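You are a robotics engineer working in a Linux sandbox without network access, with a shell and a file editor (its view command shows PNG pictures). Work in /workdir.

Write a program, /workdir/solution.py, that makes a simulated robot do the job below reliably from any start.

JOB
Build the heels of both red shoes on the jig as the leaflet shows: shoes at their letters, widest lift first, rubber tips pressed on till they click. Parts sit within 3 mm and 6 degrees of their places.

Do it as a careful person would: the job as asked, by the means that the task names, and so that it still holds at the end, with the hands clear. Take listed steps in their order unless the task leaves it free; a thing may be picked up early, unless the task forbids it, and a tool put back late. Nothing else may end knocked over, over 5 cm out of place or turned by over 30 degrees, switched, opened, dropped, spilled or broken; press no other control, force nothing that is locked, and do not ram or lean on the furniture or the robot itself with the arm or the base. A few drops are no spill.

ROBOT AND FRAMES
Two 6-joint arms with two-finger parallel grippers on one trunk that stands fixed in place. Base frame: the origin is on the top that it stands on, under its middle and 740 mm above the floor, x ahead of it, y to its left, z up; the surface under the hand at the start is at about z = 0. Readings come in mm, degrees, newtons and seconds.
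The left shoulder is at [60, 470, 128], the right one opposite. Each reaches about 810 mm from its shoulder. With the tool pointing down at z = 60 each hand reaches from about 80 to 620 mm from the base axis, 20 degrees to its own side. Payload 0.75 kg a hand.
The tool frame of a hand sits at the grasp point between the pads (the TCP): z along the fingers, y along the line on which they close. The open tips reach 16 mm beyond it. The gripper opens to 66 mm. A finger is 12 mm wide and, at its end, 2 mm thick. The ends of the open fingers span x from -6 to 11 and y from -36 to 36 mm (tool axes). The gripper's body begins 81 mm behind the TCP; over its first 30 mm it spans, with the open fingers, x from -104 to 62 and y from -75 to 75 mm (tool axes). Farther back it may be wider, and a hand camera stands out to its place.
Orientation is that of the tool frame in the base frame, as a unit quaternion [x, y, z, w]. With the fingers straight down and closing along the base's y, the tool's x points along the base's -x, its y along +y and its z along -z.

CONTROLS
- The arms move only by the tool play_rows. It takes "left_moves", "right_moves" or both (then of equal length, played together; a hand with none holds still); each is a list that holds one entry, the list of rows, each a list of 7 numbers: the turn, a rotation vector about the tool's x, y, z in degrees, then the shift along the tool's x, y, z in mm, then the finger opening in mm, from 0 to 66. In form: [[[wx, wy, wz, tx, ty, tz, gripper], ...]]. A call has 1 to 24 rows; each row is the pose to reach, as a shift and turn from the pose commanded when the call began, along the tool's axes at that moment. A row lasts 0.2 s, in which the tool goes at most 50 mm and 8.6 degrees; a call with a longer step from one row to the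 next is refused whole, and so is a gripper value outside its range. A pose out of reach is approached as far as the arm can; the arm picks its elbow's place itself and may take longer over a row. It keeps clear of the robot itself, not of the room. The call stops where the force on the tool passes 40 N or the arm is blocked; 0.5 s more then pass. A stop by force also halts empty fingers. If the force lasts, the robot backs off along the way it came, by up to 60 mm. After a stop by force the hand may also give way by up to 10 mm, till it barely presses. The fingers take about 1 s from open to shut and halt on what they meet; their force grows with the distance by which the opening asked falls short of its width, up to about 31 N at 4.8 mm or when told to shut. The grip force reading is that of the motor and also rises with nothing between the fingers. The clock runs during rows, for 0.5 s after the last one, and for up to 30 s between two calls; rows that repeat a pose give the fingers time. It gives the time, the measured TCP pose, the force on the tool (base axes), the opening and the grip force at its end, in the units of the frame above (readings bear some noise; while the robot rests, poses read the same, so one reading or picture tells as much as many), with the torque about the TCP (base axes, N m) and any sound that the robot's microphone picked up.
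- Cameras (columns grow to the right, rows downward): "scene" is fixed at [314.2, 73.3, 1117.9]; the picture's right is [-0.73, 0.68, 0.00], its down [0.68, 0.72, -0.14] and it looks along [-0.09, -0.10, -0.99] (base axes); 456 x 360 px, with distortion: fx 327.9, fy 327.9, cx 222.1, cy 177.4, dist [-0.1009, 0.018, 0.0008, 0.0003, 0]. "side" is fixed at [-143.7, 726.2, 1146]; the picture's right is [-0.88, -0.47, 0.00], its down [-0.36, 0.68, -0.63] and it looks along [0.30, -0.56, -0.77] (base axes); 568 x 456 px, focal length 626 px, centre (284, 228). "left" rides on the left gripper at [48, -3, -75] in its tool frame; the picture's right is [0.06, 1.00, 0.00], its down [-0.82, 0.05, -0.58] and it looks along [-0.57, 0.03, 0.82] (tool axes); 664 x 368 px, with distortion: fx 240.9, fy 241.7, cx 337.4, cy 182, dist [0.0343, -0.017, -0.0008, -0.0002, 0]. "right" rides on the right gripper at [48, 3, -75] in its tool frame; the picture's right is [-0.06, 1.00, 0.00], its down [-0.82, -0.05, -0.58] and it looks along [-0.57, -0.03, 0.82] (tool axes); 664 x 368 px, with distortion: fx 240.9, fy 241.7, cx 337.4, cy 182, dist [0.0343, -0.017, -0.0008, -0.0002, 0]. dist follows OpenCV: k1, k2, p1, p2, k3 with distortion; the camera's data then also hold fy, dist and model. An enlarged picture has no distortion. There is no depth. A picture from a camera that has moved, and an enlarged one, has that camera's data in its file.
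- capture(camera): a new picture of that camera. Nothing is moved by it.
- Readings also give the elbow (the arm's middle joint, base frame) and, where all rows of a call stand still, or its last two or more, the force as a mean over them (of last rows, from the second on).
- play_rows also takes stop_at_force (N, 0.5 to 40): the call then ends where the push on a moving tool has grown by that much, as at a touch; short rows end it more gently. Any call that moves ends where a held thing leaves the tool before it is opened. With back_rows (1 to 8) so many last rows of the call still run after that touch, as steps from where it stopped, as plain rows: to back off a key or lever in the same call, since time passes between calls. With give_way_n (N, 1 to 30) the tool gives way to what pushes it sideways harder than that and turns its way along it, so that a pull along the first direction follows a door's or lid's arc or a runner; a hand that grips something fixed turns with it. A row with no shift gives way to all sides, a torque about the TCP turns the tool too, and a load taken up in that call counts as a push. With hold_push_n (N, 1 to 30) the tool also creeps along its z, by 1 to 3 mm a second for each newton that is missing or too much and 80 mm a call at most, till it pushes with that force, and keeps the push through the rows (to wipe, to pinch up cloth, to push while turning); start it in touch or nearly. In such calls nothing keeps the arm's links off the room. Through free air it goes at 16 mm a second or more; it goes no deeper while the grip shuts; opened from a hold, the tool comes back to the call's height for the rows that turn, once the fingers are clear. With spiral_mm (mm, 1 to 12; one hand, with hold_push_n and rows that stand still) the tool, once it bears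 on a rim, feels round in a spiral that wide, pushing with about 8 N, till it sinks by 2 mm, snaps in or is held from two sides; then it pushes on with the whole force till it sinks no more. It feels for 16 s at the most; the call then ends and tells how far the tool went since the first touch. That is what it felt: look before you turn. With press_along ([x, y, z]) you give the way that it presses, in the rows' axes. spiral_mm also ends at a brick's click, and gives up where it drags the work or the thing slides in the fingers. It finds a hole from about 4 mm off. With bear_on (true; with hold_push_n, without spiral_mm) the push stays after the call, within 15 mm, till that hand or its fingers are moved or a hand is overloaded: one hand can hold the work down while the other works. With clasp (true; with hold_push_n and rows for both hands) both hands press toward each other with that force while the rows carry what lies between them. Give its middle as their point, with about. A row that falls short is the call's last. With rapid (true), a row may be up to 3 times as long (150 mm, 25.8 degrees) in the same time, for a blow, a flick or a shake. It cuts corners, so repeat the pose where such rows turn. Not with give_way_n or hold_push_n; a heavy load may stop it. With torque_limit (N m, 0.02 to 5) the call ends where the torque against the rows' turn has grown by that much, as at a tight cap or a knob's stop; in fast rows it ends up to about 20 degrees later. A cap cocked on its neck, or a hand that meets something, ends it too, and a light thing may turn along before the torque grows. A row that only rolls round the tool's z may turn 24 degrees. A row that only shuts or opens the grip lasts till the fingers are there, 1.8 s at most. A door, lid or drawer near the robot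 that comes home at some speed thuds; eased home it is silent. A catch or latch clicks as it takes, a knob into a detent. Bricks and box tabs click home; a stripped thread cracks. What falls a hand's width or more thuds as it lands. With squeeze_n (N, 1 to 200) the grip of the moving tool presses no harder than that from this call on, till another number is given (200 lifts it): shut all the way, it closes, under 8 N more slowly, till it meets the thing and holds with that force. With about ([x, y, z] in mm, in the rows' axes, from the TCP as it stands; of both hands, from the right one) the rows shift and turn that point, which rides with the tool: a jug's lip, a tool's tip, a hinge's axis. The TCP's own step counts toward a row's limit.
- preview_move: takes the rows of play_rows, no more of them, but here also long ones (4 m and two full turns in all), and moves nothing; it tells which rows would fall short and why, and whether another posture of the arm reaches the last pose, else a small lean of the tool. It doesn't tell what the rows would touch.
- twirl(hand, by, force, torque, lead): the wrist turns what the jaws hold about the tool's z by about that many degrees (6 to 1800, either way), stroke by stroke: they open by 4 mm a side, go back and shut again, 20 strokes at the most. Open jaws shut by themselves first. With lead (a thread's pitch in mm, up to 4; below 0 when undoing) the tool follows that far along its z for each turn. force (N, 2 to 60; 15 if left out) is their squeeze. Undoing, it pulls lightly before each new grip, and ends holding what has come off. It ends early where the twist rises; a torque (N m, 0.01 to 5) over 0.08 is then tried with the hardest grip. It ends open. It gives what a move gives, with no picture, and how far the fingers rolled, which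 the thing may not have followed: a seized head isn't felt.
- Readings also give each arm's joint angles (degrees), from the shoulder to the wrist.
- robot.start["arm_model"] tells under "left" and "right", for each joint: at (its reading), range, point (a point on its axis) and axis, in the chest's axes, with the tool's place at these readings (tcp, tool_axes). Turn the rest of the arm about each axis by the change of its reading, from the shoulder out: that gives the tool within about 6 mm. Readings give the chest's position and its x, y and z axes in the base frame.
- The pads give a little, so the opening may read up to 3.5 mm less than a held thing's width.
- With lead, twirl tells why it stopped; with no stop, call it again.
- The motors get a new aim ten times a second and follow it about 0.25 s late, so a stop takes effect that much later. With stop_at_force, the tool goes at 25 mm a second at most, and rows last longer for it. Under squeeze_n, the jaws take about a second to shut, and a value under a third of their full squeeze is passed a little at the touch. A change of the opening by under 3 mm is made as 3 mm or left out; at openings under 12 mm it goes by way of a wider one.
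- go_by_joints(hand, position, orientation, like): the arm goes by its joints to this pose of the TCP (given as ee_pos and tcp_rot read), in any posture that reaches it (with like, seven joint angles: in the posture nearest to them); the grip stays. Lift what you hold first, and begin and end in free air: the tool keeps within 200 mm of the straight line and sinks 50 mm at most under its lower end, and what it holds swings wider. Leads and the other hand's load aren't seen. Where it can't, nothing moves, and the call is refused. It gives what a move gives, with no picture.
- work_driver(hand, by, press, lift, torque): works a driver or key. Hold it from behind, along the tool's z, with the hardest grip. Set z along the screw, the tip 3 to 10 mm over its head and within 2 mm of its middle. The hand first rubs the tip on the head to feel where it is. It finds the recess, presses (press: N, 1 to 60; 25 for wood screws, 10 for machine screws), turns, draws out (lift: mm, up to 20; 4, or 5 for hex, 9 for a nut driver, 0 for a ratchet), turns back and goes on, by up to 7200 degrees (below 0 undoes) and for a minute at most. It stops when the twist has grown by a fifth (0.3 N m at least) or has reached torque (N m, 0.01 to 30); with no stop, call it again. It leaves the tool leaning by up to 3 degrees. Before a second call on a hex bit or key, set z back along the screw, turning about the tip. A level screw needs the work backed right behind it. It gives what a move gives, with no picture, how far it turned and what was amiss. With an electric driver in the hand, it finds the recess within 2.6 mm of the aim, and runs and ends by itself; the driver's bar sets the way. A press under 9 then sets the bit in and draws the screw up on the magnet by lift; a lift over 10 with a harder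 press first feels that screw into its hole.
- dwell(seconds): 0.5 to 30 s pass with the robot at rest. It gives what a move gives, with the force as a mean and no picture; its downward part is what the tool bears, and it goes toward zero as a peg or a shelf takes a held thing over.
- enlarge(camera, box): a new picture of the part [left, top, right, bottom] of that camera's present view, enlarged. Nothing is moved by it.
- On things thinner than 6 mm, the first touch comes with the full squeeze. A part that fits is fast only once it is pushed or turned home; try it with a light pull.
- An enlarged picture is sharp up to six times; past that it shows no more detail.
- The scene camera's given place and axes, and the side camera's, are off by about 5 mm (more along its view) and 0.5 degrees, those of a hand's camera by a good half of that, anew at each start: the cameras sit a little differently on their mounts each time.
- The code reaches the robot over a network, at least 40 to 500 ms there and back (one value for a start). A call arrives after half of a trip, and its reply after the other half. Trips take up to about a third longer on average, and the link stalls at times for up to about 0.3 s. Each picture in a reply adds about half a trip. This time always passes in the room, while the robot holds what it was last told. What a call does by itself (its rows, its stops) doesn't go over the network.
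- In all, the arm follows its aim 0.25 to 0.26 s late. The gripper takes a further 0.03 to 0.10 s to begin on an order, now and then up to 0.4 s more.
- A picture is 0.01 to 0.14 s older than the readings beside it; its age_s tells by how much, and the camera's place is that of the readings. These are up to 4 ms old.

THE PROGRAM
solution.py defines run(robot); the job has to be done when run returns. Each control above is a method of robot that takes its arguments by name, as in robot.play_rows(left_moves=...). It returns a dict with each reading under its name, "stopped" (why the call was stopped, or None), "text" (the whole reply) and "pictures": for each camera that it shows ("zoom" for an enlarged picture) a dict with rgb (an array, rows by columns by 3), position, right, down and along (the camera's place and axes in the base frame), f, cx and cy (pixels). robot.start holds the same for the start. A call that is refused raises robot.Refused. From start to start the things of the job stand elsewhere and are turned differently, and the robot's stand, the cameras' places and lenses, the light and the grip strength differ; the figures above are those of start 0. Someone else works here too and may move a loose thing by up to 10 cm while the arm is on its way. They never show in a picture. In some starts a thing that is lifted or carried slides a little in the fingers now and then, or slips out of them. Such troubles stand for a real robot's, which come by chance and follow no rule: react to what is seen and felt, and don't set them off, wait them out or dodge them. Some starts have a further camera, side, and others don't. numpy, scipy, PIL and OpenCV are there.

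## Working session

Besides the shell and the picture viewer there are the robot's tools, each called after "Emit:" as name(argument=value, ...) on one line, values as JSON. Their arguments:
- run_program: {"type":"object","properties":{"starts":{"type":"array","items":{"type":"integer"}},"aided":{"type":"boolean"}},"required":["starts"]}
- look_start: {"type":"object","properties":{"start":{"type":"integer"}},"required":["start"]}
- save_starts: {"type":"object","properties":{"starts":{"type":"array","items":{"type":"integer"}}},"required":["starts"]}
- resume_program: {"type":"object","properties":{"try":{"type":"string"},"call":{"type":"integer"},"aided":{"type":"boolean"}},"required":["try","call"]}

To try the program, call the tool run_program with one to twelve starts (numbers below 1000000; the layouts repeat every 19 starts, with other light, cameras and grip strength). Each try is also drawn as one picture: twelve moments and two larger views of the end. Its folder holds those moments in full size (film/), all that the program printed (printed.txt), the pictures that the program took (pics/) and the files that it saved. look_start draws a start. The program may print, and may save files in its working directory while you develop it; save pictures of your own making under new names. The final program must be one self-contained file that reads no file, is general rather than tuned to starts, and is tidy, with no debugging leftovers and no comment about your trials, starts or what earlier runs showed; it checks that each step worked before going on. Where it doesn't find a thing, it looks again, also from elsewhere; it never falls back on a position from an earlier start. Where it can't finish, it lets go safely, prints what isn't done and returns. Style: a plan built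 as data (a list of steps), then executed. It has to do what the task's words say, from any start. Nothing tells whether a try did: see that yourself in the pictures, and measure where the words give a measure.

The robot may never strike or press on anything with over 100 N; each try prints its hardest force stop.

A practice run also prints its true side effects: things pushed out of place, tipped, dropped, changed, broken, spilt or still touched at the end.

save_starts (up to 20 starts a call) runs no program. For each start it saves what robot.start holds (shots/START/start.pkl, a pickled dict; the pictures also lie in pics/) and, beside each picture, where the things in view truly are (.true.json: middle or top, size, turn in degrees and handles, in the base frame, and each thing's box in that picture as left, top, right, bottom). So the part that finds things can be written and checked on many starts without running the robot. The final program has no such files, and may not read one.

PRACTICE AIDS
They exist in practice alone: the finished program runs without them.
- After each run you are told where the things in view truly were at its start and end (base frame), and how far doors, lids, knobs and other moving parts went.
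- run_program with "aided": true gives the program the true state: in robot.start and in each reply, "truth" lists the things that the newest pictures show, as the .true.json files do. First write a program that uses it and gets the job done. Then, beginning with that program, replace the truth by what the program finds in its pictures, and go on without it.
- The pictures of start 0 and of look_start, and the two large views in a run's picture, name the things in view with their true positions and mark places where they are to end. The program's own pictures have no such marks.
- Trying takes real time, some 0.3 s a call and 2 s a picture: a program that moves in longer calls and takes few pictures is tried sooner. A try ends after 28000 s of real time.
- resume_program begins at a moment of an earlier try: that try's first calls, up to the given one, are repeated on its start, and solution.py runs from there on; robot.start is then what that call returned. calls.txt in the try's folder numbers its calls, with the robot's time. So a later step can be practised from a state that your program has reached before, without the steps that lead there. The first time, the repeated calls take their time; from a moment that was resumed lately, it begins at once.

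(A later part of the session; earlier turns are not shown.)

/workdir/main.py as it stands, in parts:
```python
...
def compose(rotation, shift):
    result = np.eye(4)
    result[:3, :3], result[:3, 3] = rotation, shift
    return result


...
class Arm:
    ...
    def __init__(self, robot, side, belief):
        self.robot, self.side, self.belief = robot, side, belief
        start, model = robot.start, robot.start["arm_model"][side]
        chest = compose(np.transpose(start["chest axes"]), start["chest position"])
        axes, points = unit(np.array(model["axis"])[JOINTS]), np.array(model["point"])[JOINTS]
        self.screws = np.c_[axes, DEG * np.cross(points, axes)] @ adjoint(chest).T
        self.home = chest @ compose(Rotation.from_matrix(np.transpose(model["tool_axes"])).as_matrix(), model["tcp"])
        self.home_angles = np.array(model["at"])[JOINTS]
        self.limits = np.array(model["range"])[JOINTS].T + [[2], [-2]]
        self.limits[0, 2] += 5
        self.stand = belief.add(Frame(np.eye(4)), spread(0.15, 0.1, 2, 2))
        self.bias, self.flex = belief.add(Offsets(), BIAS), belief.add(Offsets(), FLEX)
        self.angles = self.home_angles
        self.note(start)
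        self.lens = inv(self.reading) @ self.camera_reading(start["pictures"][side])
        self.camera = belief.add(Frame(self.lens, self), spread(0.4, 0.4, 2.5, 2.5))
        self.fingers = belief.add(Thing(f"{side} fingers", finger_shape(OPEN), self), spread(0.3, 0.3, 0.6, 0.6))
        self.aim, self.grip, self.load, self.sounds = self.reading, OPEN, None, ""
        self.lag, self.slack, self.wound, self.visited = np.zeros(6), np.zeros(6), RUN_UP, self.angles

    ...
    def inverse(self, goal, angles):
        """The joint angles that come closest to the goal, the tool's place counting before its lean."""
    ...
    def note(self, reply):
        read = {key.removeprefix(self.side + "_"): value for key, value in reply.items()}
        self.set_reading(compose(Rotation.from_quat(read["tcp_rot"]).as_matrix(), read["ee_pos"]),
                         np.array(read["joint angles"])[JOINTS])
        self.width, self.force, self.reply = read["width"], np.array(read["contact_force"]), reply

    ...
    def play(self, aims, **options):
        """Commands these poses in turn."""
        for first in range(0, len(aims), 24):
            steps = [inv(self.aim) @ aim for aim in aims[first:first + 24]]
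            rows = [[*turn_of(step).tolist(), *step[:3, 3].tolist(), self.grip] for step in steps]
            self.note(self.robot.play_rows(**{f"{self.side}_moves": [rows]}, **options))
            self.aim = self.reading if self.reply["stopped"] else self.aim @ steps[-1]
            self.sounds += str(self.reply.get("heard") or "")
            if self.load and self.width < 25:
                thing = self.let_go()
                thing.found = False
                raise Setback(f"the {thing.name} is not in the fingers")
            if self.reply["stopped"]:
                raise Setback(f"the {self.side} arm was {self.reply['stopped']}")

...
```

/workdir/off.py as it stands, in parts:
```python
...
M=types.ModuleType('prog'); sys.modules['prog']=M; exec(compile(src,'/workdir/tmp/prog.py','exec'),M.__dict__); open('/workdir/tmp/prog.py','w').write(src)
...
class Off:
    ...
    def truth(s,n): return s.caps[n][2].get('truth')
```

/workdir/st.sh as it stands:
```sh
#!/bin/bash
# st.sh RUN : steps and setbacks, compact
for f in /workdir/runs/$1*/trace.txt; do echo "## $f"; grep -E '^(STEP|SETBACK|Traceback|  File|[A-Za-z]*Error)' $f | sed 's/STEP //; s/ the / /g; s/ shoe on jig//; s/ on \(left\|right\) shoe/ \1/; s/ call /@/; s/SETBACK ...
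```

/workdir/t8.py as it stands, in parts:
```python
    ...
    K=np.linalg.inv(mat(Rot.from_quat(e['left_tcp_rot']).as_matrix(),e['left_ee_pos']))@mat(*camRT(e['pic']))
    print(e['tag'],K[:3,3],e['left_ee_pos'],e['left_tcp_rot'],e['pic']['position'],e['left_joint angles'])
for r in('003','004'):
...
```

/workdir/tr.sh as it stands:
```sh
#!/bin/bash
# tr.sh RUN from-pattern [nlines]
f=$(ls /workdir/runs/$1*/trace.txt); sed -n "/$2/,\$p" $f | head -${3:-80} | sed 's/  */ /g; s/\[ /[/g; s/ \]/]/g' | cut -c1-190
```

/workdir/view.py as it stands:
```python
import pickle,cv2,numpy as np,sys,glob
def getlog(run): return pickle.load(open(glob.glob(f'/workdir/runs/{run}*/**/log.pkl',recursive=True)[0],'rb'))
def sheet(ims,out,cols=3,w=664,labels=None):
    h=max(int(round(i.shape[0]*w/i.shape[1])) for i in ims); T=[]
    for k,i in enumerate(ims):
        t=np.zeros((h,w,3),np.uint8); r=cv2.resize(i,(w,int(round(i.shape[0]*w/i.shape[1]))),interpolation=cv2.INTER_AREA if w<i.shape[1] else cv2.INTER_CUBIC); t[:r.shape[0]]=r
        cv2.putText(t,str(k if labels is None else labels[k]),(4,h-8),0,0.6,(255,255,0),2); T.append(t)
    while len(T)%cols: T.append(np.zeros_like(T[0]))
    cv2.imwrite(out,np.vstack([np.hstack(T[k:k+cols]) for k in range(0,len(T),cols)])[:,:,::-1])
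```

```bash
cd /workdir && ./st.sh 017; ./tr.sh 017_start0 'STEP press the left' 60
```

```text
## /workdir/runs/017_start0/trace.txt
clear right hand@1;clear left hand@2;find things on left@3;find things on right@13;set right@23;set left@51;!! left shoe did not go on@70;set left@70;brown lift right@90;brown lift left@114;cream lift right@139;cream lift left@164;orange lift right@187;orange lift left@209;grey lift right@229;grey lift left@249;rubber tip right@273;press right tip home@296;rubber tip left@308;press left tip home@331;!! left rubber tip has not clicked home@340;press left tip home@341;!! left rubber tip has not clicked home@342;press left tip home@343;!! left rubber tip has not clicked home@344;press left tip home@345;!! left rubber tip has not clicked home@346;press left tip home@347;!! left rubber tip has not clicked home@348;press left tip home@349;!! left rubber tip has not clicked home@350;
## /workdir/runs/017_start1/trace.txt
clear right hand@1;clear left hand@2;find things on left@3;find things on right@13;set right@23;set left@52;brown lift right@79;!! right brown lift does not sit on pins@108;brown lift right@109;!! right brown lift is not where it was@126;brown lift right@126;!! right brown lift is not where it was@127;brown lift right@127;!! right brown lift is not where it was@128;brown lift right@128;!! right brown lift is not where it was@129;brown lift right@129;!! right brown lift is not where it was@130;
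## /workdir/runs/017_start4/trace.txt
clear right hand@1;clear left hand@2;find things on left@3;find things on right@13;set right@23;set left@50;brown lift right@74;!! right brown lift does not sit on pins@100;brown lift right@101;!! right brown lift does not sit on pins@122;brown lift right@123;brown lift left@149;!! left brown lift does not sit on pins@169;brown lift left@170;!! left brown lift is not where it was@174;brown lift left@176;!! left brown lift is not where it was@195;brown lift left@195;!! left brown lift is not where it was@198;brown lift left@198;!! left brown lift is not where it was@199;brown lift left@199;!! left brown lift is not where it was@200;
## /workdir/runs/017_start6/trace.txt
clear right hand@1;clear left hand@2;find things on left@3;find things on right@13;set right@23;!! right shoe did not go on@46;set right@46;set left@66;brown lift right@95;brown lift left@120;cream lift right@145;cream lift left@170;orange lift right@191;orange lift left@213;grey lift right@235;grey lift left@263;rubber tip right@286;press right tip home@310;!! right rubber tip has not clicked home@319;press right tip home@320;!! right rubber tip has not clicked home@321;press right tip home@322;!! right rubber tip has not clicked home@323;press right tip home@324;!! right rubber tip has not clicked home@325;press right tip home@326;!! right rubber tip has not clicked home@327;press right tip home@328;!! right rubber tip has not clicked home@329;
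## /workdir/runs/017_start7/trace.txt
clear right hand@1;clear left hand@2;find things on left@3;find things on right@13;set right@23;set left@53;brown lift right@79;brown lift left@108;cream lift right@130;!! right hand does not come to its place@154;cream lift right@154;!! right shoe is not where it was@157;cream lift right@157;!! right shoe is not where it was@160;cream lift right@160;!! right shoe is not where it was@163;cream lift right@163;!! right shoe is not where it was@166;cream lift right@166;!! right shoe is not where it was@169;
## /workdir/runs/017_start8/trace.txt
clear right hand@1;clear left hand@2;find things on left@3;find things on right@13;set right@23;set left@52;brown lift right@81;brown lift left@106;!! left brown lift does not sit on pins@129;brown lift left@130;!! left brown lift is not where it was@151;brown lift left@151;!! left brown lift is not where it was@152;brown lift left@152;!! left brown lift is not where it was@153;brown lift left@153;!! left brown lift is not where it was@154;brown lift left@154;!! left brown lift is not where it was@155;
STEP press the left tip home call 331
 play left 1 t574 [258.9 22.5 186.4] ypr[-0.6 0.9 -0.3] trail [-1.9 0.7 1.5] F [-2.3 2.6 -0.8] w 0.0 
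 play left 10 t577 [250. 22.5 174.4] ypr[-0.3 -0.4 -0.2] trail [-2.3 -1.3 6.9] F [-0.5 -1.9 2.5] w 0.0 
PIC 126 left call 334 tool [250. 22.1 174.5] ypr[-0.4 -0.4 -0.3] cpu 73
 play left 5 t579 [250.3 22.1 166.4] ypr[-0.3 -0.4 -0.2] trail [-2.2 -2. 7.2] F [1.5 -5.6 8.3] w 0.0 
 == advance 0.7 miss [-0.1 -0.6 0.7]
 play left 8 t582 [250.3 22.7 165.5] ypr[-0.3 -0.1 -0.1] trail [-0.5 -5.5 35.5] F [-1.5 1.6 25.6] w 0.0 heard=snap
 play left 5 t583 [250.1 22.9 165.6] ypr[-0.4 -0.1 0.] trail [-2.4 -1.2 6.3] F [-1.4 2.6 3.6] w 0.0 
 play left 8 t585 [250.5 23.1 204.9] ypr[-0.6 -0.2 -0.2] trail [-3.1 2.3 0.4] F [-3.8 7.9 -3.9] w 0.0 
 play left 1 t587 [251.8 22.3 205.7] ypr[-0.6 -0.4 -0.3] trail [-1.8 1.5 1.2] F [-0.4 2.9 -1.1] w 66.0 
PIC 127 left call 340 tool [251.9 22.3 205.9] ypr[-0.5 -0.4 -0.4] cpu 73
 + left shoe n94 sup0.99 sur1 col0.34 in jig [-83.8 52. 111.2] ypr[0.1 -0.5 -0.1] sd [0.3 0.2 0.1 0.3 0.2 0.4]
 + left rubber tip n76 sup0.89 sur11 col0.62 in left shoe [-0.3 -0.2 30.6] ypr[0.5 1.4 -0.5] sd [0.7 0.6 0.3 0.3 0.3 0.5]
SETBACK the left rubber tip has not clicked home call 340
 play left 1 t588 [251.7 21.7 205.4] ypr[-0.6 -0.4 -0.3] trail [-1.7 1.4 1.2] F [-1.4 3.2 -0.4] w 66.0 
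STEP press the left tip home call 341
PIC 128 left call 342 tool [251.7 21.8 205.5] ypr[-0.6 -0.4 -0.4] cpu 74
 + left shoe n93 sup0.97 sur1 col0.33 in jig [-83.9 51.8 111.4] ypr[0.1 -0.4 -0.1] sd [0.2 0.1 0.1 0.2 0.2 0.3]
 + left rubber tip n76 sup0.88 sur1 col0.59 in left shoe [-0.3 -0.3 31.] ypr[0.5 1.7 -0.7] sd [0.6 0.4 0.2 0.2 0.2 0.4]
SETBACK the left rubber tip has not clicked home call 342
 play left 1 t590 [251.8 21.5 205.6] ypr[-0.6 -0.4 -0.2] trail [-1.6 1.4 1.2] F [-1. 2.2 0.4] w 66.0 
STEP press the left tip home call 343
PIC 129 left call 344 tool [251.8 21.5 205.7] ypr[-0.6 -0.4 -0.3] cpu 74
 + left shoe n93 sup0.98 sur0 col0.34 in jig [-83.9 51.8 111.3] ypr[0.1 -0.4 -0.1] sd [0.2 0.1 0.1 0.2 0.2 0.3]
 + left rubber tip n76 sup0.93 sur1 col0.63 in left shoe [-0.4 -0.3 31.2] ypr[0.5 2. -0.7] sd [0.5 0.4 0.2 0.2 0.2 0.3]
SETBACK the left rubber tip has not clicked home call 344
 play left 1 t591 [251.8 21.6 205.4] ypr[-0.6 -0.5 -0.2] trail [-1.5 1.4 1.2] F [-0.2 2.5 -0.5] w 66.0 
STEP press the left tip home call 345
PIC 130 left call 346 tool [251.8 21.6 205.6] ypr[-0.6 -0.4 -0.3] cpu 75
 + left shoe n93 sup0.97 sur0 col0.33 in jig [-83.9 51.8 111.2] ypr[0.1 -0.4 -0.1] sd [0.2 0.1 0.1 0.2 0.1 0.2]
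 + left rubber tip n76 sup0.91 sur0 col0.59 in left shoe [-0.4 -0.4 31.4] ypr[0.5 2.1 -0.8] sd [0.5 0.3 0.2 0.2 0.2 0.3]
SETBACK the left rubber tip has not clicked home call 346
 play left 1 t592 [251.9 21.4 205.5] ypr[-0.6 -0.5 -0.2] trail [-1.4 1.3 1.2] F [-1. 2.2 -1.5] w 66.0 
STEP press the left tip home call 347
PIC 131 left call 348 tool [251.9 21.4 205.6] ypr[-0.6 -0.4 -0.3] cpu 75
 + left shoe n93 sup0.97 sur0 col0.33 in jig [-83.9 51.8 111.1] ypr[0.1 -0.5 -0.1] sd [0.1 0.1 0. 0.2 0.1 0.2]
 + left rubber tip n76 sup0.91 sur0 col0.61 in left shoe [-0.4 -0.4 31.5] ypr[0.5 2.2 -0.8] sd [0.4 0.3 0.2 0.1 0.1 0.3]
SETBACK the left rubber tip has not clicked home call 348
 play left 1 t594 [251.9 21.3 205.3] ypr[-0.7 -0.5 -0.2] trail [-1.3 1.3 1.1] F [-1.5 1.3 -0.1] w 66.0 
STEP press the left tip home call 349
PIC 132 left call 350 tool [251.9 21.3 205.4] ypr[-0.6 -0.5 -0.3] cpu 75
 + left shoe n93 sup0.96 sur0 col0.33 in jig [-83.9 51.8 111.1] ypr[0. -0.5 -0.1] sd [0.1 0.1 0. 0.1 0.1 0.2]
 + left rubber tip n76 sup0.86 sur0 col0.61 in left shoe [-0.4 -0.4 31.5] ypr[0.5 2.2 -0.7] sd [0.4 0.3 0.2 0.1 0.1 0.2]
SETBACK the left rubber tip has not clicked home call 350
right bias [-0. 1.2 -0.6 -1.5 2.2 -1.7] mount [-0.3 0. 0.1 -1.1 -0.8 1.6] fingers [-0.3 -0.4 -0. 0. -0.4 -0.8] stand [0.1 -0.4 0. 1.3 -3.7 2.7] lag [-0.4 0.2 0.2 0.7 0.2 -0.5] slack [0.4 0.6
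left bias [-0.9 -0.6 0.1 4.1 -0.7 -1.4] mount [0.3 0. -0. 1.7 1.5 -0.9] fingers [-0. -0.1 0.1 -0. 0. -0.1] stand [-0.1 0.2 -0. 1.6 0.9 1.2] lag [-0.3 0.6 0.2 0.1 -0. -0.3] slack [0.1 0.8 1.1
```

```bash
cd /workdir && ./tr.sh 017_start0 'STEP put the rubber tip on the left' 70 | tail -32; ./tr.sh 017_start0 'STEP press the right' 22; python - <<'E'
from off import *
O=Off('017_start0')
for n in (124,125,126,127,130):
    t=O.truth(n)
    print(n,[ (x.get('name'),x.get('middle') or x.get('top'), x.get('turn')) for x in (t if isinstance(t,list) else t.get('things',[])) if 'tip' in x.get('name','') or 'grey' in x.get('name','')] if t else None)
print(O.truth(127))
E
```

```text
STEP press the left tip home call 331
 play left 1 t574 [258.9 22.5 186.4] ypr[-0.6 0.9 -0.3] trail [-1.9 0.7 1.5] F [-2.3 2.6 -0.8] w 0.0 
 play left 10 t577 [250. 22.5 174.4] ypr[-0.3 -0.4 -0.2] trail [-2.3 -1.3 6.9] F [-0.5 -1.9 2.5] w 0.0 
PIC 126 left call 334 tool [250. 22.1 174.5] ypr[-0.4 -0.4 -0.3] cpu 73
 play left 5 t579 [250.3 22.1 166.4] ypr[-0.3 -0.4 -0.2] trail [-2.2 -2. 7.2] F [1.5 -5.6 8.3] w 0.0 
 == advance 0.7 miss [-0.1 -0.6 0.7]
 play left 8 t582 [250.3 22.7 165.5] ypr[-0.3 -0.1 -0.1] trail [-0.5 -5.5 35.5] F [-1.5 1.6 25.6] w 0.0 heard=snap
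 play left 5 t583 [250.1 22.9 165.6] ypr[-0.4 -0.1 0.] trail [-2.4 -1.2 6.3] F [-1.4 2.6 3.6] w 0.0 
 play left 8 t585 [250.5 23.1 204.9] ypr[-0.6 -0.2 -0.2] trail [-3.1 2.3 0.4] F [-3.8 7.9 -3.9] w 0.0 
 play left 1 t587 [251.8 22.3 205.7] ypr[-0.6 -0.4 -0.3] trail [-1.8 1.5 1.2] F [-0.4 2.9 -1.1] w 66.0 
PIC 127 left call 340 tool [251.9 22.3 205.9] ypr[-0.5 -0.4 -0.4] cpu 73
 + left shoe n94 sup0.99 sur1 col0.34 in jig [-83.8 52. 111.2] ypr[0.1 -0.5 -0.1] sd [0.3 0.2 0.1 0.3 0.2 0.4]
 + left rubber tip n76 sup0.89 sur11 col0.62 in left shoe [-0.3 -0.2 30.6] ypr[0.5 1.4 -0.5] sd [0.7 0.6 0.3 0.3 0.3 0.5]
SETBACK the left rubber tip has not clicked home call 340
 play left 1 t588 [251.7 21.7 205.4] ypr[-0.6 -0.4 -0.3] trail [-1.7 1.4 1.2] F [-1.4 3.2 -0.4] w 66.0 
STEP press the left tip home call 341
PIC 128 left call 342 tool [251.7 21.8 205.5] ypr[-0.6 -0.4 -0.4] cpu 74
 + left shoe n93 sup0.97 sur1 col0.33 in jig [-83.9 51.8 111.4] ypr[0.1 -0.4 -0.1] sd [0.2 0.1 0.1 0.2 0.2 0.3]
 + left rubber tip n76 sup0.88 sur1 col0.59 in left shoe [-0.3 -0.3 31.] ypr[0.5 1.7 -0.7] sd [0.6 0.4 0.2 0.2 0.2 0.4]
SETBACK the left rubber tip has not clicked home call 342
 play left 1 t590 [251.8 21.5 205.6] ypr[-0.6 -0.4 -0.2] trail [-1.6 1.4 1.2] F [-1. 2.2 0.4] w 66.0 
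STEP press the left tip home call 343
PIC 129 left call 344 tool [251.8 21.5 205.7] ypr[-0.6 -0.4 -0.3] cpu 74
 + left shoe n93 sup0.98 sur0 col0.34 in jig [-83.9 51.8 111.3] ypr[0.1 -0.4 -0.1] sd [0.2 0.1 0.1 0.2 0.2 0.3]
 + left rubber tip n76 sup0.93 sur1 col0.63 in left shoe [-0.4 -0.3 31.2] ypr[0.5 2. -0.7] sd [0.5 0.4 0.2 0.2 0.2 0.3]
SETBACK the left rubber tip has not clicked home call 344
 play left 1 t591 [251.8 21.6 205.4] ypr[-0.6 -0.5 -0.2] trail [-1.5 1.4 1.2] F [-0.2 2.5 -0.5] w 66.0 
STEP press the left tip home call 345
PIC 130 left call 346 tool [251.8 21.6 205.6] ypr[-0.6 -0.4 -0.3] cpu 75
 + left shoe n93 sup0.97 sur0 col0.33 in jig [-83.9 51.8 111.2] ypr[0.1 -0.4 -0.1] sd [0.2 0.1 0.1 0.2 0.1 0.2]
 + left rubber tip n76 sup0.91 sur0 col0.59 in left shoe [-0.4 -0.4 31.4] ypr[0.5 2.1 -0.8] sd [0.5 0.3 0.2 0.2 0.2 0.3]
SETBACK the left rubber tip has not clicked home call 346
STEP press the right tip home call 296
 play right 1 t513 [262. -80. 177.4] ypr[0. 2.9 -1.2] trail [-1.2 -0.5 -7.2] F [-2.8 -3.6 -3.6] w 0.0 
 play right 10 t516 [250.5 -81.6 172.7] ypr[-0.4 0.2 -0.2] trail [-0.1 1. 2.8] F [-0.2 1.4 2.7] w 0.0 
PIC 113 right call 299 tool [250.7 -81.5 172.4] ypr[-0.4 0.3 -0.2] cpu 65
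 play right 10 t519 [250. -80.6 172.2] ypr[-0.3 0.3 -0.7] trail [-0.1 1.5 2.2] F [-0.2 1.1 1.8] w 0.0 
PIC 114 right call 301 tool [250.1 -80.7 172.] ypr[-0.3 0.4 -0.6] cpu 65
 play right 5 t521 [250.5 -80.3 166.8] ypr[-0.4 0.3 -0.6] trail [0.5 1.9 4.] F [-0.5 1.8 6.8] w 0.0 
 == advance 1.6 miss [0.7 0.4 1.6]
 play right 8 t523 [250. -80.1 165.2] ypr[-0.3 0.3 -0.4] trail [2.1 6.4 28.2] F [-0.4 1.8 28.1] w 0.0 heard=snap
 play right 5 t524 [250.1 -80.4 165.6] ypr[-0.2 0.2 -0.6] trail [0.1 1.8 2.8] F [-0.3 1.4 5.] w 0.0 
 play right 8 t527 [251.8 -80.2 204.] ypr[-0.2 0.1 -1.] trail [-0.1 -1.7 -5.6] F [-2.3 -5.5 -3.3] w 0.0 
 play right 1 t528 [252.2 -79.3 205.4] ypr[-0.2 -0.1 -0.9] trail [0.3 -0.8 -4.2] F [-2.3 -2.2 -2.5] w 66.0 
PIC 115 right call 307 tool [252.7 -79.3 205.1] ypr[-0.1 0.1 -0.8] cpu 65
 + right shoe n97 sup0.91 sur1 col0.34 in jig [-83.3 -52.6 111.7] ypr[0.2 -0.4 0.1] sd [0.3 0.2 0.1 0.3 0.3 0.4]
 + right rubber tip n73 sup0.95 sur3 col0.64 in right shoe [0. 0.2 29.5] ypr[0.3 -0.1 -0.2] sd [0.7 0.6 0.3 0.3 0.3 0.5]
 + left shoe n42 sup0.69 sur1 col0.22 in jig [-83.5 51.8 111.8] ypr[0.2 -0.3 -0.] sd [0.1 0. 0. 0.1 0.1 0.1]
 play right 10 t532 [289.7 -329.1 237.5] ypr[-0.2 0.3 0.1] trail [0.6 1.5 -0.1] F [3.5 2.6 1.9] w 66.0 
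STEP put the rubber tip on the left shoe call 308
 play left 19 t536 [436. 352.5 85.5] ypr[0.8 0.3 -1.2] trail [-0.6 -3.2 4.2] F [1.6 -0.9 1.7] w 65.7 
PIC 116 left call 310 tool [435.8 352.6 85.6] ypr[0.7 0.3 -1.2] cpu 66
 + left rubber tip n73 sup0.99 sur2 col0.78 in room [427.5 352.2 18.2] ypr[0.4 1.1 0.6] sd [0.8 0.6 0.5 2. 1.7 1.3]
 play left 10 t539 [438.4 350.6 51.3] ypr[0.2 -0. 0.2] trail [0.7 -4.8 3.8] F [1.7 -1. 2.1] w 65.7 
124 [('grey heel lift', None, None), ('grey heel lift', None, None), ('rubber heel tip', None, None), ('rubber heel tip', None, None)]
125 [('grey heel lift', None, None), ('grey heel lift', None, None), ('rubber heel tip', None, None), ('rubber heel tip', None, None)]
126 [('grey heel lift', None, None), ('grey heel lift', None, None), ('rubber heel tip', None, None), ('rubber heel tip', None, None)]
127 [('grey heel lift', None, None), ('grey heel lift', None, None), ('rubber heel tip', None, None), ('rubber heel tip', None, None)]
130 [('grey heel lift', None, None), ('grey heel lift', None, None), ('rubber heel tip', None, None), ('rubber heel tip', None, None)]
[{'name': 'heeling jig', 'centre': [330.0, -25.0, 59.0], 'size': [200.0, 240.0, 118.0], 'yaw': -90.0, 'tilt': 0, 'foot_top_z': [0.0, 118.0]}, {'name': 'left red shoe', 'centre': [330.0, 28.0, 89.0], 'size': [226.0, 80.0, 114.0], 'yaw': 0.0, 'tilt': 0, 'foot_top_z': [32.0, 146.0]}, {'name': 'brown heel lift', 'centre': [245.0, 27.0, 115.0], 'size': [56.0, 55.0, 7.0], 'yaw': 0.0, 'tilt': 0, 'foot_top_z': [112.0, 119.0]}, {'name': 'cream heel lift', 'centre': [245.0, 27.0, 122.0], 'size': [53.0, 51.0, 7.0], 'yaw': 0.0, 'tilt': 0, 'foot_top_z': [119.0, 126.0]}, {'name': 'orange heel lift', 'centre': [245.0, 27.0, 129.0], 'size': [50.0, 47.0, 7.0], 'yaw': 0.0, 'tilt': 0, 'foot_top_z':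 [126.0, 133.0]}, {'name': 'grey heel lift', 'centre': [245.0, 27.0, 136.0], 'size': [46.0, 44.0, 7.0], 'yaw': 1.0, 'tilt': 0, 'foot_top_z': [133.0, 140.0]}, {'name': 'right red shoe', 'centre': [330.0, -78.0, 89.0], 'size': [226.0, 80.0, 114.0], 'yaw': 0.0, 'tilt': 0, 'foot_top_z': [32.0, 146.0]}, {'name': 'brown heel lift', 'centre': [245.0, -77.0, 115.0], 'size': [56.0, 55.0, 7.0], 'yaw': 0.0, 'tilt': 0, 'foot_top_z': [112.0, 119.0]}, {'name': 'cream heel lift', 'centre': [245.0, -77.0, 122.0], 'size': [53.0, 51.0, 7.0], 'yaw': 0.0, 'tilt': 0, 'foot_top_z': [119.0, 126.0]}, {'name': 'orange heel lift', 'centre': [245.0, -77.0, 129.0], 'size': [50.0, 47.0, 7.0], 'yaw': 0.0, 'tilt': 0, 'foot_top_z': [126.0, 133.0]}, {'name': 'grey heel lift', 'centre': [245.0, -77.0, 136.0], 'size': [46.0, 44.0, 7.0], 'yaw': 0.0, 'tilt': 0, 'foot_top_z': [133.0, 140.0]}, {'name': 'rubber heel tip', 'centre': [245.0, 27.0, 144.0], 'size': [43.0, 40.0, 8.0], 'yaw': 1.0, 'tilt': 0, 'foot_top_z': [140.0, 148.0]}, {'name': 'rubber heel tip', 'centre': [245.0, -77.0, 144.0], 'size': [43.0, 40.0, 8.0], 'yaw': 1.0, 'tilt': 0, 'foot_top_z': [140.0, 148.0]}, {'name': 'right heel parts board', 'centre': [347.0, -304.0, 51.0], 'size': [270.0, 250.0, 102.0], 'yaw': -89.0, 'tilt': 0, 'foot_top_z': [0.0, 102.0]}, {'name': 'left heel parts board', 'centre': [341.0, 262.0, 51.0], 'size': [270.0, 250.0, 102.0], 'yaw': -89.0, 'tilt': 0, 'foot_top_z': [0.0, 102.0]}, {'name': 'leaflet', 'centre': [611.0, 11.0, 133.0], 'size': [420.0, 193.0, 265.0], 'yaw': -85.0, 'tilt': 0, 'foot_top_z': [0.0, 265.0]}]
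```

```bash
cd /workdir && cat z.py v.py; python z.py 017_start0 2 700 125:220,60,460,260 127:220,60,460,260 && cp tmp/a.png tmp/b.png && python v.py 017_start0 2 900 125 127
```

```text
import sys,glob,cv2,pickle,numpy as np
from view import sheet
# z.py RUN cols w  n:x0,y0,x1,y1 ...   raw crops
R=pickle.load(open(glob.glob(f'/workdir/runs/{sys.argv[1]}*/rec.pkl')[0],'rb'))
P=[r['pictures'][kw['camera']]['rgb'] for k,kw,r in R['log'] if k=='capture']
ims=[];L=[]
for a in sys.argv[4:]:
    n,_,b=a.partition(':'); im=P[int(n)]
    if b: x0,y0,x1,y1=map(int,b.split(',')); im=im[y0:y1,x0:x1]
    ims.append(np.uint8(255*(im/255.)**0.7)); L.append(n)
sheet(ims,'/workdir/tmp/a.png',int(sys.argv[2]),int(sys.argv[3]),L)
import sys,glob,cv2
from view import sheet
# v.py RUN cols width n n n...
d=sys.argv[1] if '/' in sys.argv[1] else glob.glob(f'/workdir/runs/{sys.argv[1]}*')[0]
f=lambda n:glob.glob(d+'/**/v%03d.jpg'%n,recursive=True)[0]
N=[int(a) for a in sys.argv[4:]]
sheet([cv2.imread(f(n))[:,:,::-1] for n in N],'/workdir/tmp/a.png',int(sys.argv[2]),int(sys.argv[3]),N)
```

View /workdir/tmp/b.png

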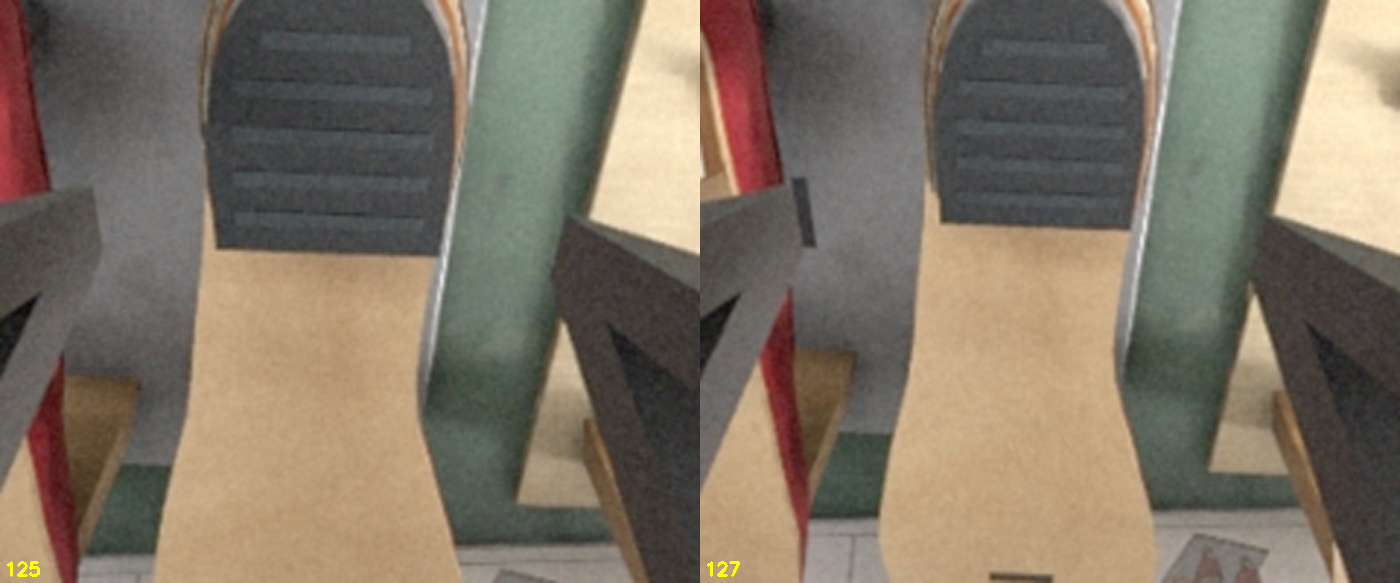

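View /workdir/tmp/a.png

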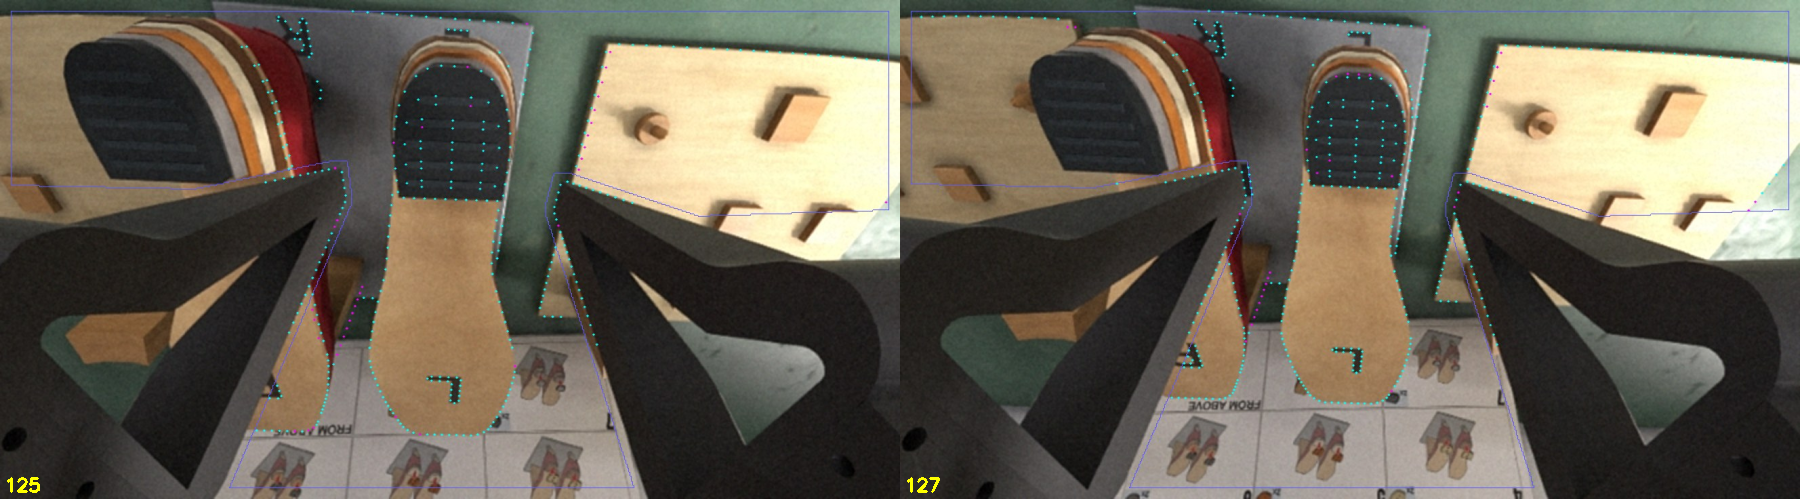

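```bash
cd /workdir && ./tr.sh 017_start7 'STEP put the cream lift on the right' 75
```

```text
STEP put the cream lift on the right shoe call 130
 play right 17 t247 [357.3 -293.7 89.7] ypr[-0.4 -1.3 1.4] trail [-0.2 3.6 4.1] F [-0.6 1.2 1.1] w 66.0 
PIC 47 right call 132 tool [357.2 -293.9 89.2] ypr[-0.3 -1.2 1.3] cpu 35
 + right cream lift n74 sup1.00 sur2 col0.52 in room [346.8 -293.8 14.8] ypr[0.7 -0.7 -0.3] sd [0.7 0.6 0.5 2. 1.7 1.2]
 play right 10 t250 [356.9 -292. 47.1] ypr[0.6 0.4 0.3] trail [0.3 5. 5.2] F [0.5 1.1 2.1] w 66.0 
PIC 48 right call 134 tool [356.7 -292.2 46.5] ypr[0.7 0.4 0.2] cpu 35
 + right cream lift n75 sup0.99 sur2 col0.48 in room [346.7 -293.3 15.] ypr[0.8 -0.4 -0.] sd [0.5 0.4 0.4 1.9 1.6 1.2]
 play right 7 t253 [358.2 -294.7 28.9] ypr[0.8 0.2 -0.3] trail [2.1 3.1 5.] F [1.2 -0.6 2.4] w 66.0 
 == advance -0.1 miss [1.5 -2. -0.1]
PIC 49 right call 136 tool [357.7 -295. 28.6] ypr[0.8 0.2 -0.4] cpu 36
 + right cream lift n76 sup1.00 sur1 col0.43 in room [346.7 -293.4 15.1] ypr[0.8 -0.2 -0.1] sd [0.3 0.3 0.4 1.9 1.6 1.2]
 play right 1 t255 [357.3 -295.2 27.9] ypr[0.8 0.4 -0.5] trail [1. 2.5 4.] F [1.2 -0.3 2.9] w 49.6 
 play right 8 t257 [357.8 -295.5 60.1] ypr[1.1 0.6 -0.8] trail [-4.6 1.5 -6.5] F [-0.4 1. -3.3] w 49.6 
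PIC 50 right call 139 tool [357.8 -295.5 59.7] ypr[1.1 0.6 -0.9] cpu 36
 + right cream lift n66 sup0.94 sur6 col0.50 in hand [-10.4 -0.4 -12.4] ypr[0. -0.5 0.8] sd [0.5 0.4 0.3 0.6 0.6 0.6]
 play right 25 t264 [266.7 4.5 162.7] ypr[-0.4 1.6 -6.5] trail [2. -14.1 -7.1] F [-3.7 -14.3 4.3] w 49.6 
PIC 51 right call 142 tool [266.9 4.3 162.3] ypr[-0.3 1.6 -6.5] cpu 36
 + right cream lift n66 sup0.95 sur1 col0.56 in hand [-10.4 -0.4 -12.2] ypr[0. -0.3 0.7] sd [0.4 0.3 0.3 0.6 0.6 0.6]
 - right shoe n87 sup0.31 sur2 col0.40
 + right shoe n102 sup0.97 sur2 col0.34 WIDE5 in jig [-84.3 -42.6 113.7] ypr[-3.7 -0. -5.2] sd [0.2 0.2 0.3 1.2 0.6 0.8]
 play right 11 t268 [252.6 45.1 172.8] ypr[-2.6 -1.3 -0.5] trail [-4.3 -0.3 0.7] F [-2.9 -3.9 -0.5] w 49.6 
PIC 52 right call 144 tool [252.5 45.2 172.5] ypr[-2.5 -1.2 -0.5] cpu 37
 + right cream lift n66 sup0.94 sur1 col0.60 in hand [-10.4 -0.4 -12.] ypr[0.1 -0.1 0.8] sd [0.3 0.3 0.3 0.6 0.6 0.6]
 - jig n45 sup0.13 sur3 col-0.08
 - right shoe n89 sup0.25 sur5 col0.21
 - left shoe n56 sup0.14 sur1 col0.01
 play right 10 t272 [259. 29.1 150.7] ypr[-3.7 0.7 -6.8] trail [-3.4 1.4 -2.3] F [0.1 0.9 0.4] w 49.6 
PIC 53 right call 146 tool [259.2 28.9 150.5] ypr[-3.6 0.7 -6.9] cpu 38
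 + right cream lift n66 sup0.92 sur0 col0.61 in hand [-10.4 -0.4 -11.9] ypr[0.1 -0. 0.8] sd [0.3 0.3 0.3 0.6 0.6 0.6]
 - jig n32 sup0.03 sur1 col-0.05
 - right shoe n80 sup0.20 sur6 col0.18
 play right 10 t276 [259.1 29.1 162.] ypr[-3.6 0.1 -5.3] trail [-3.5 0.3 0.9] F [-2.3 -5.4 -0.2] w 49.6 
PIC 54 right call 148 tool [259. 29.1 161.9] ypr[-3.6 0.2 -5.4] cpu 39
 + right cream lift n66 sup0.95 sur0 col0.62 in hand [-10.4 -0.3 -11.8] ypr[0.1 0. 0.9] sd [0.3 0.3 0.3 0.6 0.6 0.6]
 - jig n24 sup0.04 sur1 col-0.06
 - right shoe n92 sup0.25 sur5 col0.17
 play right 10 t279 [258.2 28.6 159.5] ypr[-3.4 0. -6.1] trail [-3.6 1.1 4.1] F [-0.4 0.4 1.6] w 49.6 
PIC 55 right call 150 tool [258.2 28.2 159.1] ypr[-3.3 0.1 -6.1] cpu 40
 + right cream lift n66 sup0.94 sur0 col0.62 in hand [-10.4 -0.3 -11.8] ypr[0. 0.1 0.9] sd [0.3 0.3 0.3 0.6 0.6 0.6]
 - jig n26 sup0.04 sur1 col-0.04
 - right shoe n93 sup0.24 sur3 col0.18
 play right 10 t283 [259.1 29.5 147.1] ypr[-3.4 0.3 -7.1] trail [-3.1 1.5 -8.5] F [0. 2.7 -1.8] w 49.6 
PIC 56 right call 152 tool [259.1 29.7 147.1] ypr[-3.4 0.3 -7.2] cpu 41
 + right cream lift n66 sup0.92 sur0 col0.61 in hand [-10.4 -0.3 -11.8] ypr[0.1 0. 0.9] sd [0.3 0.3 0.3 0.6 0.6 0.6]
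 - jig n25 sup0.04 sur1 col-0.05
 - right shoe n80 sup0.26 sur4 col0.16
 play right 10 t287 [258.5 27.1 162.1] ypr[-3.6 -0.2 -6.3] trail [-3.3 -0.2 0.8] F [-0.9 -3.6 0.8] w 49.6 
PIC 57 right call 154 tool [258.4 27. 162.4] ypr[-3.5 -0. -6.2] cpu 41
 + right cream lift n67 sup0.94 sur0 col0.62 in hand [-10.4 -0.3 -11.8] ypr[0.1 0.1 0.9] sd [0.3 0.3 0.3 0.6 0.6 0.6]
 - jig n24 sup0.00 sur0 col-0.05
 - right shoe n93 sup0.24 sur2 col0.18
SETBACK the right hand does not come to its place call 154
STEP put the cream lift on the right shoe call 154
PIC 58 right call 155 tool [258.5 27.1 162.5] ypr[-3.5 -0.1 -6.2] cpu 42
 + right cream lift n66 sup0.95 sur0 col0.60 in hand [-10.4 -0.3 -11.8] ypr[0. 0. 0.9] sd [0.3 0.3 0.3 0.6 0.6 0.6]
 - right shoe n93 sup0.26 sur2 col0.16
 play right 11 t292 [259.4 30.3 164.7] ypr[-3.1 -0.4 -4.6] trail [-2.4 1.5 -12.] F [0.1 2.6 -1.4] w 49.6 
PIC 59 right call 157 tool [259.3 30.3 164.2] ypr[-3. -0.3 -4.8] cpu 43
 + right cream lift n67 sup0.97 sur0 col0.62 in hand [-10.4 -0.3 -11.8] ypr[0.1 0. 0.9] sd [0.3 0.3 0.3 0.6 0.6 0.6]
 - jig n22 sup0.05 sur3 col-0.03
 - right shoe n89 sup0.26 sur2 col0.23
 - right shoe n101 sup0.40 sur12 col0.31
SETBACK the right shoe is not where it was call 157
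STEP put the cream lift on the right shoe call 157
PIC 60 right call 158 tool [259.5 29.8 164.4] ypr[-3.1 -0.2 -4.8] cpu 44
 + right cream lift n67 sup0.97 sur0 col0.62 in hand [-10.4 -0.3 -11.7] ypr[0.1 0.1 1.] sd [0.3 0.3 0.3 0.6 0.6 0.6]
 - jig n56 sup0.23 sur6 col-0.03
 play right 10 t295 [260.1 29.5 165.9] ypr[-3.1 -0.1 -4.7] trail [1.3 7.2 -5.] F [0.2 1.6 -1.3] w 49.6 
PIC 61 right call 160 tool [260.1 29.4 165.7] ypr[-3.1 -0.1 -4.7] cpu 44
 + right cream lift n67 sup0.97 sur0 col0.62 in hand [-10.4 -0.3 -11.7] ypr[0.1 0. 1.] sd [0.3 0.3 0.3 0.6 0.6 0.6]
 - jig n62 sup0.10 sur1 col-0.04
 - right shoe n89 sup0.26 sur1 col0.23
 - right shoe n99 sup0.40 sur9 col0.29
SETBACK the right shoe is not where it was call 160
STEP put the cream lift on the right shoe call 160
```

```bash
cd /workdir && cat > t28.py <<'E'
import sys
from off import *
O=Off(sys.argv[1]); side=sys.argv[2]; a,b=int(sys.argv[3]),int(sys.argv[4])
arm=O.job.arms[side]; np.set_printoptions(precision=1,suppress=True,linewidth=200)
print('limits',arm.limits, np.array(O.start['arm_model'][side]['range']))
aim=arm.reading.copy()
for i,(k,kw,r) in enumerate(O.R['log'],1):
    if k=='play_rows' and side+'_moves' in kw:
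        rows=kw[side+'_moves'][0]
        aims=[aim@M.compose(M.Rotation.from_rotvec(w[:3],degrees=True).as_matrix(),w[3:6]) for w in rows]
        aim=aims[-1]; arm.note(r)
        if r['stopped']: aim=arm.reading.copy()
        if a<=i<=b:
            q=arm.angles; Q=[]
            for x in aims: q=arm.inverse(x,q); Q.append(q)
            print(i,len(rows),'aim',aim[:3,3],'cmd',Q[-1],'meas',arm.angles,'trail',Q[-1]-arm.angles,'min elbow',min(x[2] for x in Q).round(1), 'j3',r[side+'_joint angles'][2])
            t=r['text']
            for key in ('short','reach','limit'):
                if key in t: print('    ',t[max(0,t.find(key)-150):t.find(key)+200].replace('\n',' | ')); break
E
python t28.py 017_start7 right 88 160
```

```text
limits [[-173. -102.    9. -173. -103. -173.]
 [ 173.   68.  176.  173.  124.  173.]] [[-175.  175.]
 [-104.   70.]
 [   0.    0.]
 [   2.  178.]
 [-175.  175.]
 [-105.  126.]
 [-175.  175.]]
89 24 aim [263.1  15.7 172. ] cmd [ 67.6  41.2  37.8  -0.7 104.1  64.8] meas [ 67.9  43.3  36.2  -1.  104.9  65. ] trail [-0.3 -2.1  1.6  0.3 -0.9 -0.2] min elbow 36.5 j3 0.0
90 2 aim [264.1  15.2 173.3] cmd [ 67.5  41.   38.   -0.8 103.9  64.6] meas [ 67.9  43.   36.5  -1.3 104.7  65. ] trail [-0.4 -2.   1.5  0.4 -0.7 -0.3] min elbow 38.0 j3 0.0
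92 10 aim [260.9  14.2 174. ] cmd [67.3 37.6 44.   0.6 99.3 64.2] meas [ 67.6  39.6  42.6   0.4 100.4  64.9] trail [-0.3 -2.   1.4  0.1 -1.1 -0.6] min elbow 39.2 j3 0.0
94 10 aim [261.4  15.5 175.5] cmd [67.4 37.3 44.2  0.2 98.7 63.9] meas [67.9 39.  43.2 -0.  99.2 64.3] trail [-0.5 -1.7  1.   0.2 -0.6 -0.4] min elbow 42.7 j3 0.0
96 10 aim [262.   14.9 174.6] cmd [67.4 37.4 44.1  0.1 98.8 64. ] meas [67.9 38.8 43.6 -0.  99.  64.5] trail [-0.5 -1.4  0.6  0.2 -0.2 -0.5] min elbow 42.6 j3 0.0
98 7 aim [262.6  14.9 159.1] cmd [67.3 37.1 47.7  0.2 95.8 63.9] meas [67.7 38.4 46.9 -0.1 96.2 64.2] trail [-0.4 -1.3  0.8  0.3 -0.3 -0.3] min elbow 44.4 j3 0.0
99 3 aim [262.6  14.9 157.1] cmd [67.3 37.  48.1  0.2 95.4 63.9] meas [67.7 38.3 47.3 -0.1 95.8 64.2] trail [-0.4 -1.3  0.9  0.2 -0.4 -0.3] min elbow 47.9 j3 0.0
101 7 aim [262.4  15.  140.4] cmd [67.3 36.8 51.7  0.1 92.1 63.8] meas [67.8 38.  51.1 -0.2 92.2 64.1] trail [-0.4 -1.2  0.6  0.3 -0.2 -0.3] min elbow 48.5 j3 0.0
102 3 aim [262.4  15.  138. ] cmd [67.3 36.8 52.2  0.1 91.6 63.8] meas [67.7 38.  51.5 -0.2 91.9 64.1] trail [-0.4 -1.2  0.7  0.2 -0.2 -0.3] min elbow 51.9 j3 0.0
103 3 aim [262.4  15.  136.9] cmd [67.3 36.8 52.4  0.1 91.4 63.8] meas [67.7 37.9 51.9 -0.2 91.6 64.1] trail [-0.4 -1.   0.6  0.2 -0.2 -0.3] min elbow 52.3 j3 0.0
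104 1 aim [262.4  15.  136.9] cmd [67.3 36.8 52.4  0.1 91.4 63.8] meas [67.8 37.9 51.8 -0.6 91.7 64.1] trail [-0.4 -1.1  0.6  0.6 -0.3 -0.3] min elbow 52.4 j3 0.0
105 10 aim [265.   15.7 203.4] cmd [ 67.3  40.6  32.8  -0.4 106.9  63.7] meas [ 67.6  40.9  32.   -0.6 107.5  63.9] trail [-0.3 -0.3  0.8  0.2 -0.6 -0.2] min elbow 32.8 j3 0.0
106 3 aim [263.   14.1 178.1] cmd [ 67.5  37.7  42.9  -0.5 100.   64.1] meas [ 67.6  39.1  42.   -0.9 100.5  64. ] trail [-0.1 -1.4  0.9  0.4 -0.5  0.2] min elbow 35.8 j3 0.0
108 12 aim [ 284.2 -335.5  242.9] cmd [ 31.4 -18.1 106.   -0.5  92.8  28.4] meas [ 31.7 -18.  105.9  -0.4  92.4  28.7] trail [-0.3 -0.1  0.1 -0.2  0.4 -0.3] min elbow 48.5 j3 0.0
131 17 aim [ 354.7 -298.3   85.1] cmd [ 30.5   3.6 114.   -0.5  63.4  27.7] meas [ 30.9   2.9 113.9  -0.2  63.1  28. ] trail [-0.3  0.6  0.1 -0.4  0.2 -0.3] min elbow 98.1 j3 0.0
133 10 aim [ 353.6 -297.4   42.5] cmd [ 30.9   9.  116.3  -1.   57.7  27.2] meas [ 31.2   8.2 116.   -0.1  57.7  27.2] trail [-0.3  0.7  0.2 -0.9  0.1 -0. ] min elbow 114.2 j3 0.0
135 7 aim [ 353.1 -298.2   24.2] cmd [ 31.1  11.1 117.6  -1.5  54.5  27.4] meas [ 31.1  10.5 117.2  -0.9  54.5  27.3] trail [ 0.   0.6  0.3 -0.6  0.   0.2] min elbow 116.4 j3 0.0
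137 1 aim [ 353.1 -298.2   24.2] cmd [ 31.1  11.1 117.6  -1.5  54.5  27.4] meas [ 31.2  10.6 117.3  -1.   54.6  27.4] trail [-0.   0.5  0.2 -0.5 -0.1  0.1] min elbow 117.6 j3 0.0
138 8 aim [ 359.3 -297.7   67. ] cmd [ 30.9   6.5 114.1  -1.9  61.2  27.3] meas [ 31.2   7.2 114.7  -1.3  60.9  27.2] trail [-0.3 -0.7 -0.6 -0.6  0.3  0.1] min elbow 114.1 j3 0.0
140 24 aim [264.9  15.7 170.5] cmd [ 67.6  42.3  36.2  -1.3 105.2  64.4] meas [ 67.   43.4  36.   -1.9 109.2  64.1] trail [ 0.6 -1.1  0.2  0.5 -3.9  0.3] min elbow 34.7 j3 0.0
141 1 aim [264.9  15.7 170.5] cmd [ 67.6  42.3  36.2  -1.3 105.2  64.4] meas [ 67.   43.3  36.1  -1.8 109.   64.1] trail [ 0.6 -1.   0.1  0.5 -3.8  0.4] min elbow 36.2 j3 0.0
143 11 aim [257.3  42.1 172.3] cmd [ 69.5  54.6  12.2  -1.7 115.   69.1] meas [ 70.1  52.   17.1  -2.2 112.8  69.2] trail [-0.6  2.5 -4.9  0.4  2.2 -0.1] min elbow 12.2 j3 0.0
145 10 aim [262.5  24.5 153.7] cmd [ 68.4  56.   13.5  -2.  118.8  68.7] meas [ 68.9  55.5  15.   -2.2 118.   69.1] trail [-0.5  0.5 -1.5  0.2  0.8 -0.4] min elbow 12.1 j3 0.0
147 10 aim [262.9  25.3 162. ] cmd [ 68.5  55.1  13.5  -2.2 118.5  68.5] meas [ 68.8  52.8  17.9  -2.2 116.3  69. ] trail [-0.4  2.3 -4.4 -0.   2.2 -0.4] min elbow 13.5 j3 0.0
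149 10 aim [262.   24.1 156.3] cmd [ 68.6  55.8  13.5  -2.5 119.   68.4] meas [ 69.1  54.   16.1  -2.6 117.5  68.8] trail [-0.5  1.8 -2.6  0.1  1.4 -0.3] min elbow 13.5 j3 0.0
151 10 aim [262.5  24.6 156.5] cmd [ 68.6  55.7  13.5  -2.5 118.8  68.4] meas [ 69.   55.   16.8  -2.7 117.   68.7] trail [-0.4  0.8 -3.3  0.2  1.8 -0.3] min elbow 13.5 j3 0.0
153 10 aim [262.   23.7 162.2] cmd [ 68.6  55.1  13.5  -2.4 119.   68.5] meas [ 69.   54.2  15.3  -2.9 118.4  68.8] trail [-0.5  0.9 -1.8  0.4  0.6 -0.4] min elbow 13.5 j3 0.0
156 11 aim [262.3  25.  177.6] cmd [ 68.5  53.4  13.5  -2.1 118.2  68.4] meas [ 68.9  51.8  19.3  -2.4 115.   68.5] trail [-0.4  1.7 -5.8  0.3  3.2 -0.2] min elbow 13.5 j3 0.0
159 10 aim [259.   19.2 171.4] cmd [ 68.7  54.2  13.5  -2.5 120.3  68.7] meas [ 68.9  52.2  18.3  -2.4 115.6  68.5] trail [-0.2  2.  -4.8 -0.1  4.7  0.2] min elbow 13.5 j3 0.0
     -2.4, 116.1, 68.5] | right_elbow: [159.1, -214.2, 263.0] | right hand out of reach, approached as far as the arm can: row 1 (row 1: the arm is stretched; short by 5.0 mm and 0.0 degrees) | right joints allow a turn about the tool's z of: [100.0, -240.0] | chest position: [0.2, 0.1, 128.0] | chest axes: [[1.0, 0.0, 0.0], [0.0, 1.0, 0.0], [0.0, 0.0, 1.0]]
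```

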